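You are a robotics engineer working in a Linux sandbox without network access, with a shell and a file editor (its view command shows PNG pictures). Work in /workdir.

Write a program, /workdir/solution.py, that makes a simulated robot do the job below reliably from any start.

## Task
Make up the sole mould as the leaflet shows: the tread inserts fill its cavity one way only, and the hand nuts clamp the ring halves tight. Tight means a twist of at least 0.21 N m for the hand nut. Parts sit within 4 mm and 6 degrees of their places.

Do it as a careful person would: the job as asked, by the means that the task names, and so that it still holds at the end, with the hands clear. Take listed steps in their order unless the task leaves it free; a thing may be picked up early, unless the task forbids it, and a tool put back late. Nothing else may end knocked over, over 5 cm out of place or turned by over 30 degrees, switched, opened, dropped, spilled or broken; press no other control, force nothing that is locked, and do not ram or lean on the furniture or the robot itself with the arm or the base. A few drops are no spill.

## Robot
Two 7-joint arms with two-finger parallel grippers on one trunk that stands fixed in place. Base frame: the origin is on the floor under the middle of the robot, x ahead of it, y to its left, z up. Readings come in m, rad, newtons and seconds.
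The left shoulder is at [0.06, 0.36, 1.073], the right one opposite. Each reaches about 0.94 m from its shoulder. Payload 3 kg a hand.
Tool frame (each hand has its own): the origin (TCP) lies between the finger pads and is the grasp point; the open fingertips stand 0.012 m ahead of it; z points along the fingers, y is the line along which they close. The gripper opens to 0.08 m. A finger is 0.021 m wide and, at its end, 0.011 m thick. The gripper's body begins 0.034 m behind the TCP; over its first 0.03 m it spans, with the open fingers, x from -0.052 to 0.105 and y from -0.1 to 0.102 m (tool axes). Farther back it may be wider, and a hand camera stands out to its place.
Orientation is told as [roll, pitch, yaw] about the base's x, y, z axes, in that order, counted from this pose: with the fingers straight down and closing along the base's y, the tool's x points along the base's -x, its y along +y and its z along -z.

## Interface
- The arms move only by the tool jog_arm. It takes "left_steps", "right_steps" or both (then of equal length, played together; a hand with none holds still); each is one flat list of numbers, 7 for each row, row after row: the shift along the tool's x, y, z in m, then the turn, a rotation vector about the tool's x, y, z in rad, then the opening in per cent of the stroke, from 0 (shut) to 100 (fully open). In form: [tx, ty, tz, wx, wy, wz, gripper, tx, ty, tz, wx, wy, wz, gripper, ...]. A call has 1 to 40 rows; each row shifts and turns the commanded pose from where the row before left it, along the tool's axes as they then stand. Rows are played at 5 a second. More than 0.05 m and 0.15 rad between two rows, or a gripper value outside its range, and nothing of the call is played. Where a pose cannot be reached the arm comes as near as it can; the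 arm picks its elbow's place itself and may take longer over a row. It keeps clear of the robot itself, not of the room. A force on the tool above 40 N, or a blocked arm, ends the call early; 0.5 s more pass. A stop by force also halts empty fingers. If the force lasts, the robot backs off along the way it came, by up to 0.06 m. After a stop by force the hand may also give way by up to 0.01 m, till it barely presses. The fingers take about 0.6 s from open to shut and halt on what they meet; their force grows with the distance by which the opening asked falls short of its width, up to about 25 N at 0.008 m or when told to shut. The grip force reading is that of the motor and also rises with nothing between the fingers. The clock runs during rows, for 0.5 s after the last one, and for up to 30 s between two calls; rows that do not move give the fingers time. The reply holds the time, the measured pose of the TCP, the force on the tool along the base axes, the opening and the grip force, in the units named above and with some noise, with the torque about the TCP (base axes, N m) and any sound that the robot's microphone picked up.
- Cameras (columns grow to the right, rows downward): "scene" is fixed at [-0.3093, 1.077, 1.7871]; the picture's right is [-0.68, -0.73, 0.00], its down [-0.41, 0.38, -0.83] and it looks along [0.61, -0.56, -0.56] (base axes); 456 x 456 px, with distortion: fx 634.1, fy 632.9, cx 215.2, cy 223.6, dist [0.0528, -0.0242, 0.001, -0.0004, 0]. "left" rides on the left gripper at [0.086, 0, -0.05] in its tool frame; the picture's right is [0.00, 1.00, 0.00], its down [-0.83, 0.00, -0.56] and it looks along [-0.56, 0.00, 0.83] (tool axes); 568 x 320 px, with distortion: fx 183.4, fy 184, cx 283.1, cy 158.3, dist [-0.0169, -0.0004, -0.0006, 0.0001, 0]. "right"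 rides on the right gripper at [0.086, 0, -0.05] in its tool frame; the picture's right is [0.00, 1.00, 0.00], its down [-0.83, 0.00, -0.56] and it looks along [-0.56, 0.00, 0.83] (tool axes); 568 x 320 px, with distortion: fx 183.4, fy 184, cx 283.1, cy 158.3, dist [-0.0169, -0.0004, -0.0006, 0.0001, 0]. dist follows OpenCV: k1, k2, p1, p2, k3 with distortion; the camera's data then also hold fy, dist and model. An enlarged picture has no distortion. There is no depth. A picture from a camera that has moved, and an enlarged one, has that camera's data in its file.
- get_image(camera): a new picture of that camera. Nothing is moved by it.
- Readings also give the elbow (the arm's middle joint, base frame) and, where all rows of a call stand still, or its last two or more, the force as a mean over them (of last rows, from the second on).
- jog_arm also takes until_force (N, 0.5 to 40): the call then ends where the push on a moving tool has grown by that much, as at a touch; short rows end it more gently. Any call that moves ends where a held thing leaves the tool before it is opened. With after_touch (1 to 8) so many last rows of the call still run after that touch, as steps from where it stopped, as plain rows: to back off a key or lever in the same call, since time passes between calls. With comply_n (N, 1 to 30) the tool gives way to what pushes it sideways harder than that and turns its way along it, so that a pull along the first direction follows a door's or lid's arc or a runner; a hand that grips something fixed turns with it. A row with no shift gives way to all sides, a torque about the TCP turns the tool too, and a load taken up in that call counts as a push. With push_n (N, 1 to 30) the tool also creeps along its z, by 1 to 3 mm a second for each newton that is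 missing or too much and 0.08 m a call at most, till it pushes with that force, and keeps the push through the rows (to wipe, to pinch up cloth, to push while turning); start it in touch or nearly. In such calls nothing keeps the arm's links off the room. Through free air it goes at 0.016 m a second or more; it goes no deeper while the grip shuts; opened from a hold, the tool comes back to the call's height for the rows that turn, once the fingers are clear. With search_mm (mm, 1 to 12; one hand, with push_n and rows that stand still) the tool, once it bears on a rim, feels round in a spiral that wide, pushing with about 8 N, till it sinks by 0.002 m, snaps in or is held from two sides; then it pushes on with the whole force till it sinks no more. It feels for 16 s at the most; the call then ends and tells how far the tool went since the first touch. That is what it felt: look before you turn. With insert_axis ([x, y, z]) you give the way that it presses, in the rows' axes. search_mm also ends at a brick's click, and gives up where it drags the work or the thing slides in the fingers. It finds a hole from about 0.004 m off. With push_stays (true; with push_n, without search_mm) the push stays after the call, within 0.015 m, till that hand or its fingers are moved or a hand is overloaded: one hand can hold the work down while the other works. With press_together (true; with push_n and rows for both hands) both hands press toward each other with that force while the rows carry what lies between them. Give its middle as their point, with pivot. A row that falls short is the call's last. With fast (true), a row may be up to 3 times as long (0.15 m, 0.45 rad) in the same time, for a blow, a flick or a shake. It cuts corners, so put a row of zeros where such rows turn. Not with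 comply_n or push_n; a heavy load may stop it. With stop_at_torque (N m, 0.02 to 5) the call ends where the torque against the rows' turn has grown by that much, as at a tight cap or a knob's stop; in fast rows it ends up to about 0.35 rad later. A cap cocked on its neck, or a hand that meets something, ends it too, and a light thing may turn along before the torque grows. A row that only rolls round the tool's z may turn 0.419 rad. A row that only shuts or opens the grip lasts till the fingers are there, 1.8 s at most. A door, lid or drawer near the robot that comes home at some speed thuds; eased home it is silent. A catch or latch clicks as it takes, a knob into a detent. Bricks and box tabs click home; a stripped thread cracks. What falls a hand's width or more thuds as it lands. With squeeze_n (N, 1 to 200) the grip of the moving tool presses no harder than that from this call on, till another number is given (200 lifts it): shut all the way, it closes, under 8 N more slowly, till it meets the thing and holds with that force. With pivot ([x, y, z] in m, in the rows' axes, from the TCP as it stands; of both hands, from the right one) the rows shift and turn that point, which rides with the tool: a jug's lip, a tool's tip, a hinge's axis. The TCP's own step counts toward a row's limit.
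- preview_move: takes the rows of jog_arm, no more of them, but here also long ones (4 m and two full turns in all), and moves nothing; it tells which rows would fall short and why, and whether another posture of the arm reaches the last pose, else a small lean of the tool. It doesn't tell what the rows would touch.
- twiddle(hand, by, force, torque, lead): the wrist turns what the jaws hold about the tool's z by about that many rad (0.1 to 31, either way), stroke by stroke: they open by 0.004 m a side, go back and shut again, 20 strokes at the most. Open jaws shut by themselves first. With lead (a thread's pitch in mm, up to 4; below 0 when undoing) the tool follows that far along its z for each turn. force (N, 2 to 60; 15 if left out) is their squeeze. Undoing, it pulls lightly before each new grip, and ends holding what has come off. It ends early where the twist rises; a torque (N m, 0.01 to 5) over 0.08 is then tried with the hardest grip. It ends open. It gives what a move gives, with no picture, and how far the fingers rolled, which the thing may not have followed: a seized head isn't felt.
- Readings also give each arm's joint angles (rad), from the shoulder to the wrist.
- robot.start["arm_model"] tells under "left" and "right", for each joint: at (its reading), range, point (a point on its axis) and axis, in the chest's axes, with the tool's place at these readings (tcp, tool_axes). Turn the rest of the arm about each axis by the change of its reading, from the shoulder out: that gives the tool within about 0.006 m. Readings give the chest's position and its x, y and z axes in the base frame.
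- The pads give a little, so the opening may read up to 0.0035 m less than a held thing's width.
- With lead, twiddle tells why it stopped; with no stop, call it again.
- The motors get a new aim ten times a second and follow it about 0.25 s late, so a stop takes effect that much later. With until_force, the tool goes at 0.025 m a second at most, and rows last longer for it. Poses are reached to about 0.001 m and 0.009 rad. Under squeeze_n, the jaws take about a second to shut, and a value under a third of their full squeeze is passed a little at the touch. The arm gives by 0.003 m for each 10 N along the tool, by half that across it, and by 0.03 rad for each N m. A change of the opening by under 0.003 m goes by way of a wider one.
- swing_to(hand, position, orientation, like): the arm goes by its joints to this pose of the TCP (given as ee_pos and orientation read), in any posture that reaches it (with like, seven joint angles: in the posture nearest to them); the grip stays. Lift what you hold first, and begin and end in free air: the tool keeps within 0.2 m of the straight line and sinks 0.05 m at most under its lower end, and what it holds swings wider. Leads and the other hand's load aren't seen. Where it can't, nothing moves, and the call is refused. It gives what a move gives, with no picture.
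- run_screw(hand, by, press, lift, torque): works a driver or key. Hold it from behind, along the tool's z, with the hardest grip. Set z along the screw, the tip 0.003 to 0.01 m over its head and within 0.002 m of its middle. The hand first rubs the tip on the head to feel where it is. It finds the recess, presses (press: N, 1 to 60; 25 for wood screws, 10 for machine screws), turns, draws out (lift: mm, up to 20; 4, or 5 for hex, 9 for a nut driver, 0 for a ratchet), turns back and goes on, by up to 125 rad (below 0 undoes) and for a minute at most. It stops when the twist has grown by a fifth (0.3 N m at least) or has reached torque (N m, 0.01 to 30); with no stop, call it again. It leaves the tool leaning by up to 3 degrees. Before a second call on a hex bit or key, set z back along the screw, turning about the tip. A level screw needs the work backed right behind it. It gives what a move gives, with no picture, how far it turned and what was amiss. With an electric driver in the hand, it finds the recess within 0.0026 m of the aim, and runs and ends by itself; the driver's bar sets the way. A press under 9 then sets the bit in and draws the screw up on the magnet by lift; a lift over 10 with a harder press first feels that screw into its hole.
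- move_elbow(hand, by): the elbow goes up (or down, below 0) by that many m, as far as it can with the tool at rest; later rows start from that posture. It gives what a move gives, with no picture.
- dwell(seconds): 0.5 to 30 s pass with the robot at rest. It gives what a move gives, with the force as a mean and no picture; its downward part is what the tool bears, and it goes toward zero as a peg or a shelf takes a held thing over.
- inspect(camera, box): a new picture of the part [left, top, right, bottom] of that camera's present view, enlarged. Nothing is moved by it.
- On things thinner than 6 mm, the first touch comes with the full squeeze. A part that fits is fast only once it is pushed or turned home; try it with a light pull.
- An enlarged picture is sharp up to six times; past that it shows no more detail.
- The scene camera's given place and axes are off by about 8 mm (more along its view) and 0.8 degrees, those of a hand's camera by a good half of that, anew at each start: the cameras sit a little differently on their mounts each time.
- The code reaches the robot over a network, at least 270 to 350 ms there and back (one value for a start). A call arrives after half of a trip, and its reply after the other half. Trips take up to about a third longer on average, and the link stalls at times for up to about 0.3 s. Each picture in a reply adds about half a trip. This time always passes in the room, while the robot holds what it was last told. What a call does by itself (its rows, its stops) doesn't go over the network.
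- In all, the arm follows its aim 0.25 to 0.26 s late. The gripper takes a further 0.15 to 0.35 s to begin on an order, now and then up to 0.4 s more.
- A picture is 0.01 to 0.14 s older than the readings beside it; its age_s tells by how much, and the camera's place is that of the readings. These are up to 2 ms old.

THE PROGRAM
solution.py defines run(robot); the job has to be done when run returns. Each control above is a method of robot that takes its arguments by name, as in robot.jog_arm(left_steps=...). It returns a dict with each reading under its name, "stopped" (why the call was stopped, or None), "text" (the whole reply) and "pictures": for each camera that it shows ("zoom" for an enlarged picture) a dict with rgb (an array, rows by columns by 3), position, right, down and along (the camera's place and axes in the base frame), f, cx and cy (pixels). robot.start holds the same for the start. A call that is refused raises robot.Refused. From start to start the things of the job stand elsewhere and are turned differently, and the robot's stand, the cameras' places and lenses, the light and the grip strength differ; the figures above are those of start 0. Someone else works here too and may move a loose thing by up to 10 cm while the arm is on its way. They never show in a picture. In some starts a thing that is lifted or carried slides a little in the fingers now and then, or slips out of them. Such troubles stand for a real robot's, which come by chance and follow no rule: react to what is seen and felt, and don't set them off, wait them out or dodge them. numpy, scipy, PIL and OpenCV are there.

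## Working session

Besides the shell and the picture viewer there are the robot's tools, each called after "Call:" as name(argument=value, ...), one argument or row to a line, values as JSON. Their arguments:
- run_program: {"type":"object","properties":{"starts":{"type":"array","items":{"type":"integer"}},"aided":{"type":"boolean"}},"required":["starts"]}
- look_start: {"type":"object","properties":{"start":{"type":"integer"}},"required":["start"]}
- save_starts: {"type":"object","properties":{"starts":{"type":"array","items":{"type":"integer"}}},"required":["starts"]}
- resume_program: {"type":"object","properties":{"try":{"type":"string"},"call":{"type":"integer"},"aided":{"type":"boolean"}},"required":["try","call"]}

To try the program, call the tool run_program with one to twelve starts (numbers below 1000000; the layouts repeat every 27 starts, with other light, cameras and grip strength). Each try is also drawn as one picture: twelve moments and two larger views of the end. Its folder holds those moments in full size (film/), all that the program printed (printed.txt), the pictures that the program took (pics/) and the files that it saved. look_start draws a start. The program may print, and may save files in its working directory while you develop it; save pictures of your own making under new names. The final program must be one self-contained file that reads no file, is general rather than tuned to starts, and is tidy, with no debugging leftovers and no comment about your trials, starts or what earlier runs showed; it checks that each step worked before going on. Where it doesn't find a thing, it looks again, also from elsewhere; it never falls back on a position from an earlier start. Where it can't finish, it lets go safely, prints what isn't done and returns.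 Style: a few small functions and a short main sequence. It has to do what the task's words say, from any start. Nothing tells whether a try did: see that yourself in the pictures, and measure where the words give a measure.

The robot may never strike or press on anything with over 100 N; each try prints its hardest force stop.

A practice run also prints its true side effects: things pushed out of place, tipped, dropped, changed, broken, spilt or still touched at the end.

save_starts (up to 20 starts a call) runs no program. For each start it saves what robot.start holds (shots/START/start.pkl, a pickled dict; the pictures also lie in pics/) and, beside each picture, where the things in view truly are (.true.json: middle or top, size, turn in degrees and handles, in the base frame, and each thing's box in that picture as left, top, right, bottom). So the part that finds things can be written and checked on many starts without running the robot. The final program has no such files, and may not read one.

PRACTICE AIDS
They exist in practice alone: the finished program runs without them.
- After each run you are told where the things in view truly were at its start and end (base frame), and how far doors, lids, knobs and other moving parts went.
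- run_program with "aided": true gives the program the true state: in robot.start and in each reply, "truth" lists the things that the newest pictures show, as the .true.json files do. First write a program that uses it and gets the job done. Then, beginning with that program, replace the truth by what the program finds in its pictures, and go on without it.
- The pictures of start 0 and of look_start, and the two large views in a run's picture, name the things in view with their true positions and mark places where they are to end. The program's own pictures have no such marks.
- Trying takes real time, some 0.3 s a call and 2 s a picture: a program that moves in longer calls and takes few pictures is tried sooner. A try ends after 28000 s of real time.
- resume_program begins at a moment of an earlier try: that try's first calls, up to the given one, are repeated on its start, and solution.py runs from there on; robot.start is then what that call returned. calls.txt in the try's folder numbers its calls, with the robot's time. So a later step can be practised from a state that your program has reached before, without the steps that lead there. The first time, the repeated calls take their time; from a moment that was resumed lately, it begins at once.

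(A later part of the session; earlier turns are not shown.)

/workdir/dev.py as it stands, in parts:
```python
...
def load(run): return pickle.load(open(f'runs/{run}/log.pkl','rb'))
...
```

View /workdir/pics/b75.png

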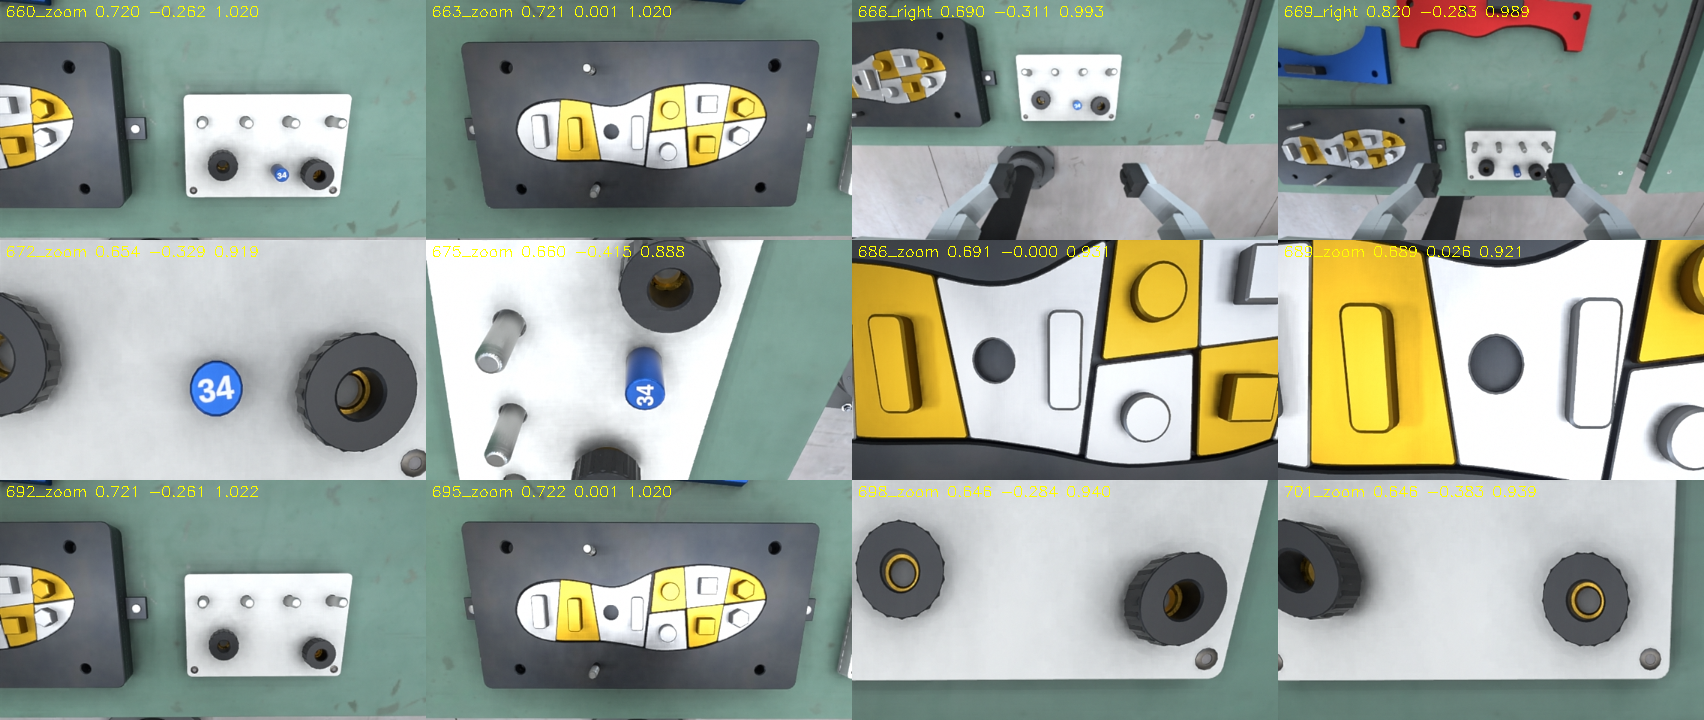

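View /workdir/pics/b78.png

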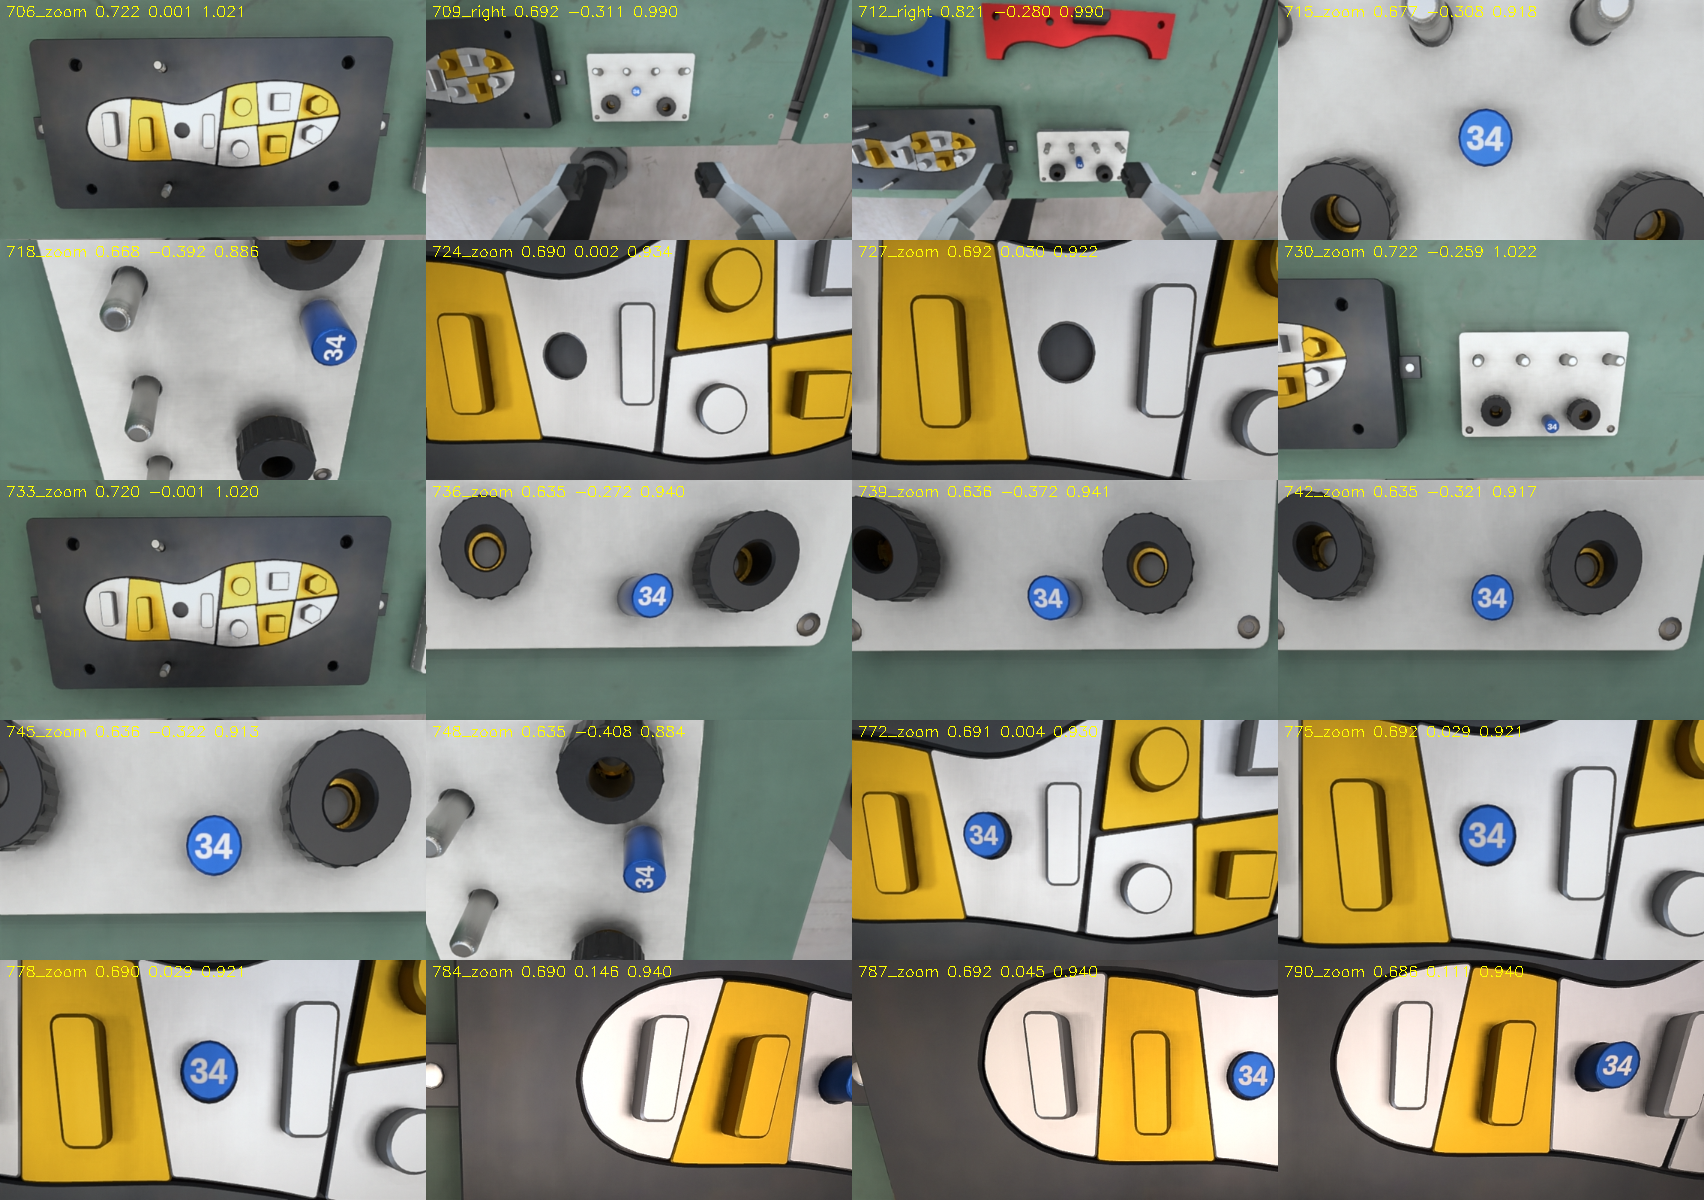

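```bash
cd /workdir && python3 - <<'EOF'
import glob,os
def show(run,a,b):
    calls=[l.split() for l in open(f'runs/{run}/calls.txt')]
    ps=sorted([int(os.path.basename(p).split('_')[0]) for p in glob.glob(f'runs/{run}/pics/*.png')]); ps=[p for p in ps if p>0]
    pc=[i for i,c in enumerate(calls) if c[3] in('inspect','get_image')]
    m=dict(zip(ps,pc)); print(run,len(ps),len(pc))
    for i in range(m[a],m[b]+1): print(f'{calls[i][0]}:{float(calls[i][1])-float(calls[i-1][1]):.1f}{"" if calls[i][3]=="jog_arm" else calls[i][3]}',end='  ')
    print()
show('049_start78',748,772)
show('049_start75',675,686)
for s in (67,74,77):
    run=f'049_start{s}'
    import json
    P=sorted([p for p in glob.glob(f'runs/{run}/pics/*zoom.json')],key=lambda p:int(os.path.basename(p).split('_')[0]))
    k=[i for i,p in enumerate(P) if json.load(open(p))['position'][1]<-0.35 and json.load(open(p))['position'][2]<0.9][0]
    show(run,*[int(os.path.basename(P[j]).split('_')[0]) for j in(k,k+1)])
EOF
grep -h -i "slipped" -r runs/0[34]*_start*/printed.txt | sort | uniq -c | sort -rn; ls -d runs/0[34]*_start* | wc -l
```

```text
049_start78 221 221
691:0.3inspect  692:1.2  693:6.2  694:1.4  695:1.9  696:1.3  697:3.8  698:1.2  699:1.0  700:1.1  701:1.0  702:1.0  703:1.0  704:1.1  705:1.0  706:1.0  707:4.6  708:1.2  709:1.4  710:1.2  711:1.1  712:3.4  713:1.0  714:0.3inspect  
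049_start75 272 272
620:0.4inspect  621:1.6  622:6.3  623:1.5  624:1.9  625:1.4  626:1.8  627:1.3  628:3.7  629:1.1  630:0.4inspect  
049_start67 194 194
593:0.3inspect  594:1.5  595:6.3  596:1.4  597:1.8  598:1.2  599:3.8  600:1.2  601:1.0  602:1.1  603:1.0  604:1.0  605:1.0  606:1.0  607:1.0  608:1.1  609:3.2  610:3.2  611:2.3  612:1.2  613:1.0  614:4.2  615:1.7  616:0.4inspect  
049_start74 185 185
545:0.3inspect  546:1.3  547:6.2  548:1.3  549:1.8  550:1.3  551:3.7  552:1.0  553:1.1  554:1.0  555:1.1  556:1.0  557:4.8  558:1.4  559:1.3  560:1.0  561:3.6  562:1.1  563:0.3inspect  
049_start77 181 181
539:0.4inspect  540:1.5  541:6.2  542:1.6  543:1.9  544:1.2  545:3.7  546:1.2  547:1.0  548:1.1  549:1.1  550:1.0  551:1.1  552:1.1  553:1.0  554:1.1  555:1.2  556:1.1  557:1.0  558:1.1  559:4.7  560:1.7  561:1.2  562:1.0  563:3.4  564:1.3  565:0.3inspect  
     23 guide pillar: it slipped out of the fingers (forced)
     13 near ball insert: it slipped out of the fingers
     12 far toe insert: it slipped out of the fingers
     11 waist insert: it slipped out of the fingers
     11 guide pillar: it slipped out of the fingers
     10 heel insert: it slipped out of the fingers
      9 hand nut: it slipped out of the fingers (forced)
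      8 near tread insert: it slipped out of the fingers (forced)
      8 near toe insert: it slipped out of the fingers (forced)
      8 near toe insert: it slipped out of the fingers
      8 far tread insert: it slipped out of the fingers (forced)
      8 far tread insert: it slipped out of the fingers
      8 far toe insert: it slipped out of the fingers (forced)
      8 blue ring half: it slipped out of the fingers
      7 near ball insert: it slipped out of the fingers (forced)
      7 heel tip insert: it slipped out of the fingers
      7 far ball insert: it slipped out of the fingers (forced)
      6 size plug: it slipped out of the fingers (forced)
      6 red ring half: it slipped out of the fingers
      6 heel tip insert: it slipped out of the fingers (forced)
      6 far ball insert: it slipped out of the fingers
      5 near tread insert: it slipped out of the fingers
      3 hand nut: it slipped out of the fingers
      1 size plug: it slipped out of the fingers
124
```

```bash
cd /workdir && cmp solution.py runs/049_start78/solution.py && echo "identical to the tested file"; python3 -m py_compile solution.py && echo compiles; grep -n -E "open\(|pickle|np\.load|imread|imwrite|truth|\.save|import " solution.py; echo "-- prints:"; grep -n "print(" solution.py; echo "-- trial words:"; grep -n -i -E "(#|\"\"\").*(trial|debug|todo|earlier run|start [0-9])" solution.py
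```

```text
identical to the tested file
compiles
6:from collections import namedtuple
7:from contextlib import contextmanager, suppress
9:import cv2
10:import numpy as np
11:from scipy.interpolate import CubicSpline
12:from scipy.ndimage import minimum_filter1d
13:from scipy.optimize import least_squares
14:from scipy.spatial.transform import Rotation
-- prints:
1110:        print(f'{part.name}: {trouble}')
1313:    print(f'The {part.name} may be a little off its place.')
1323:        print(f'The {arm.side} hand could not be taken clear: {reason}')
1353:        print(f'Stopped: {reason}. Not done:', ', '.join(left_over))
-- trial words:
```

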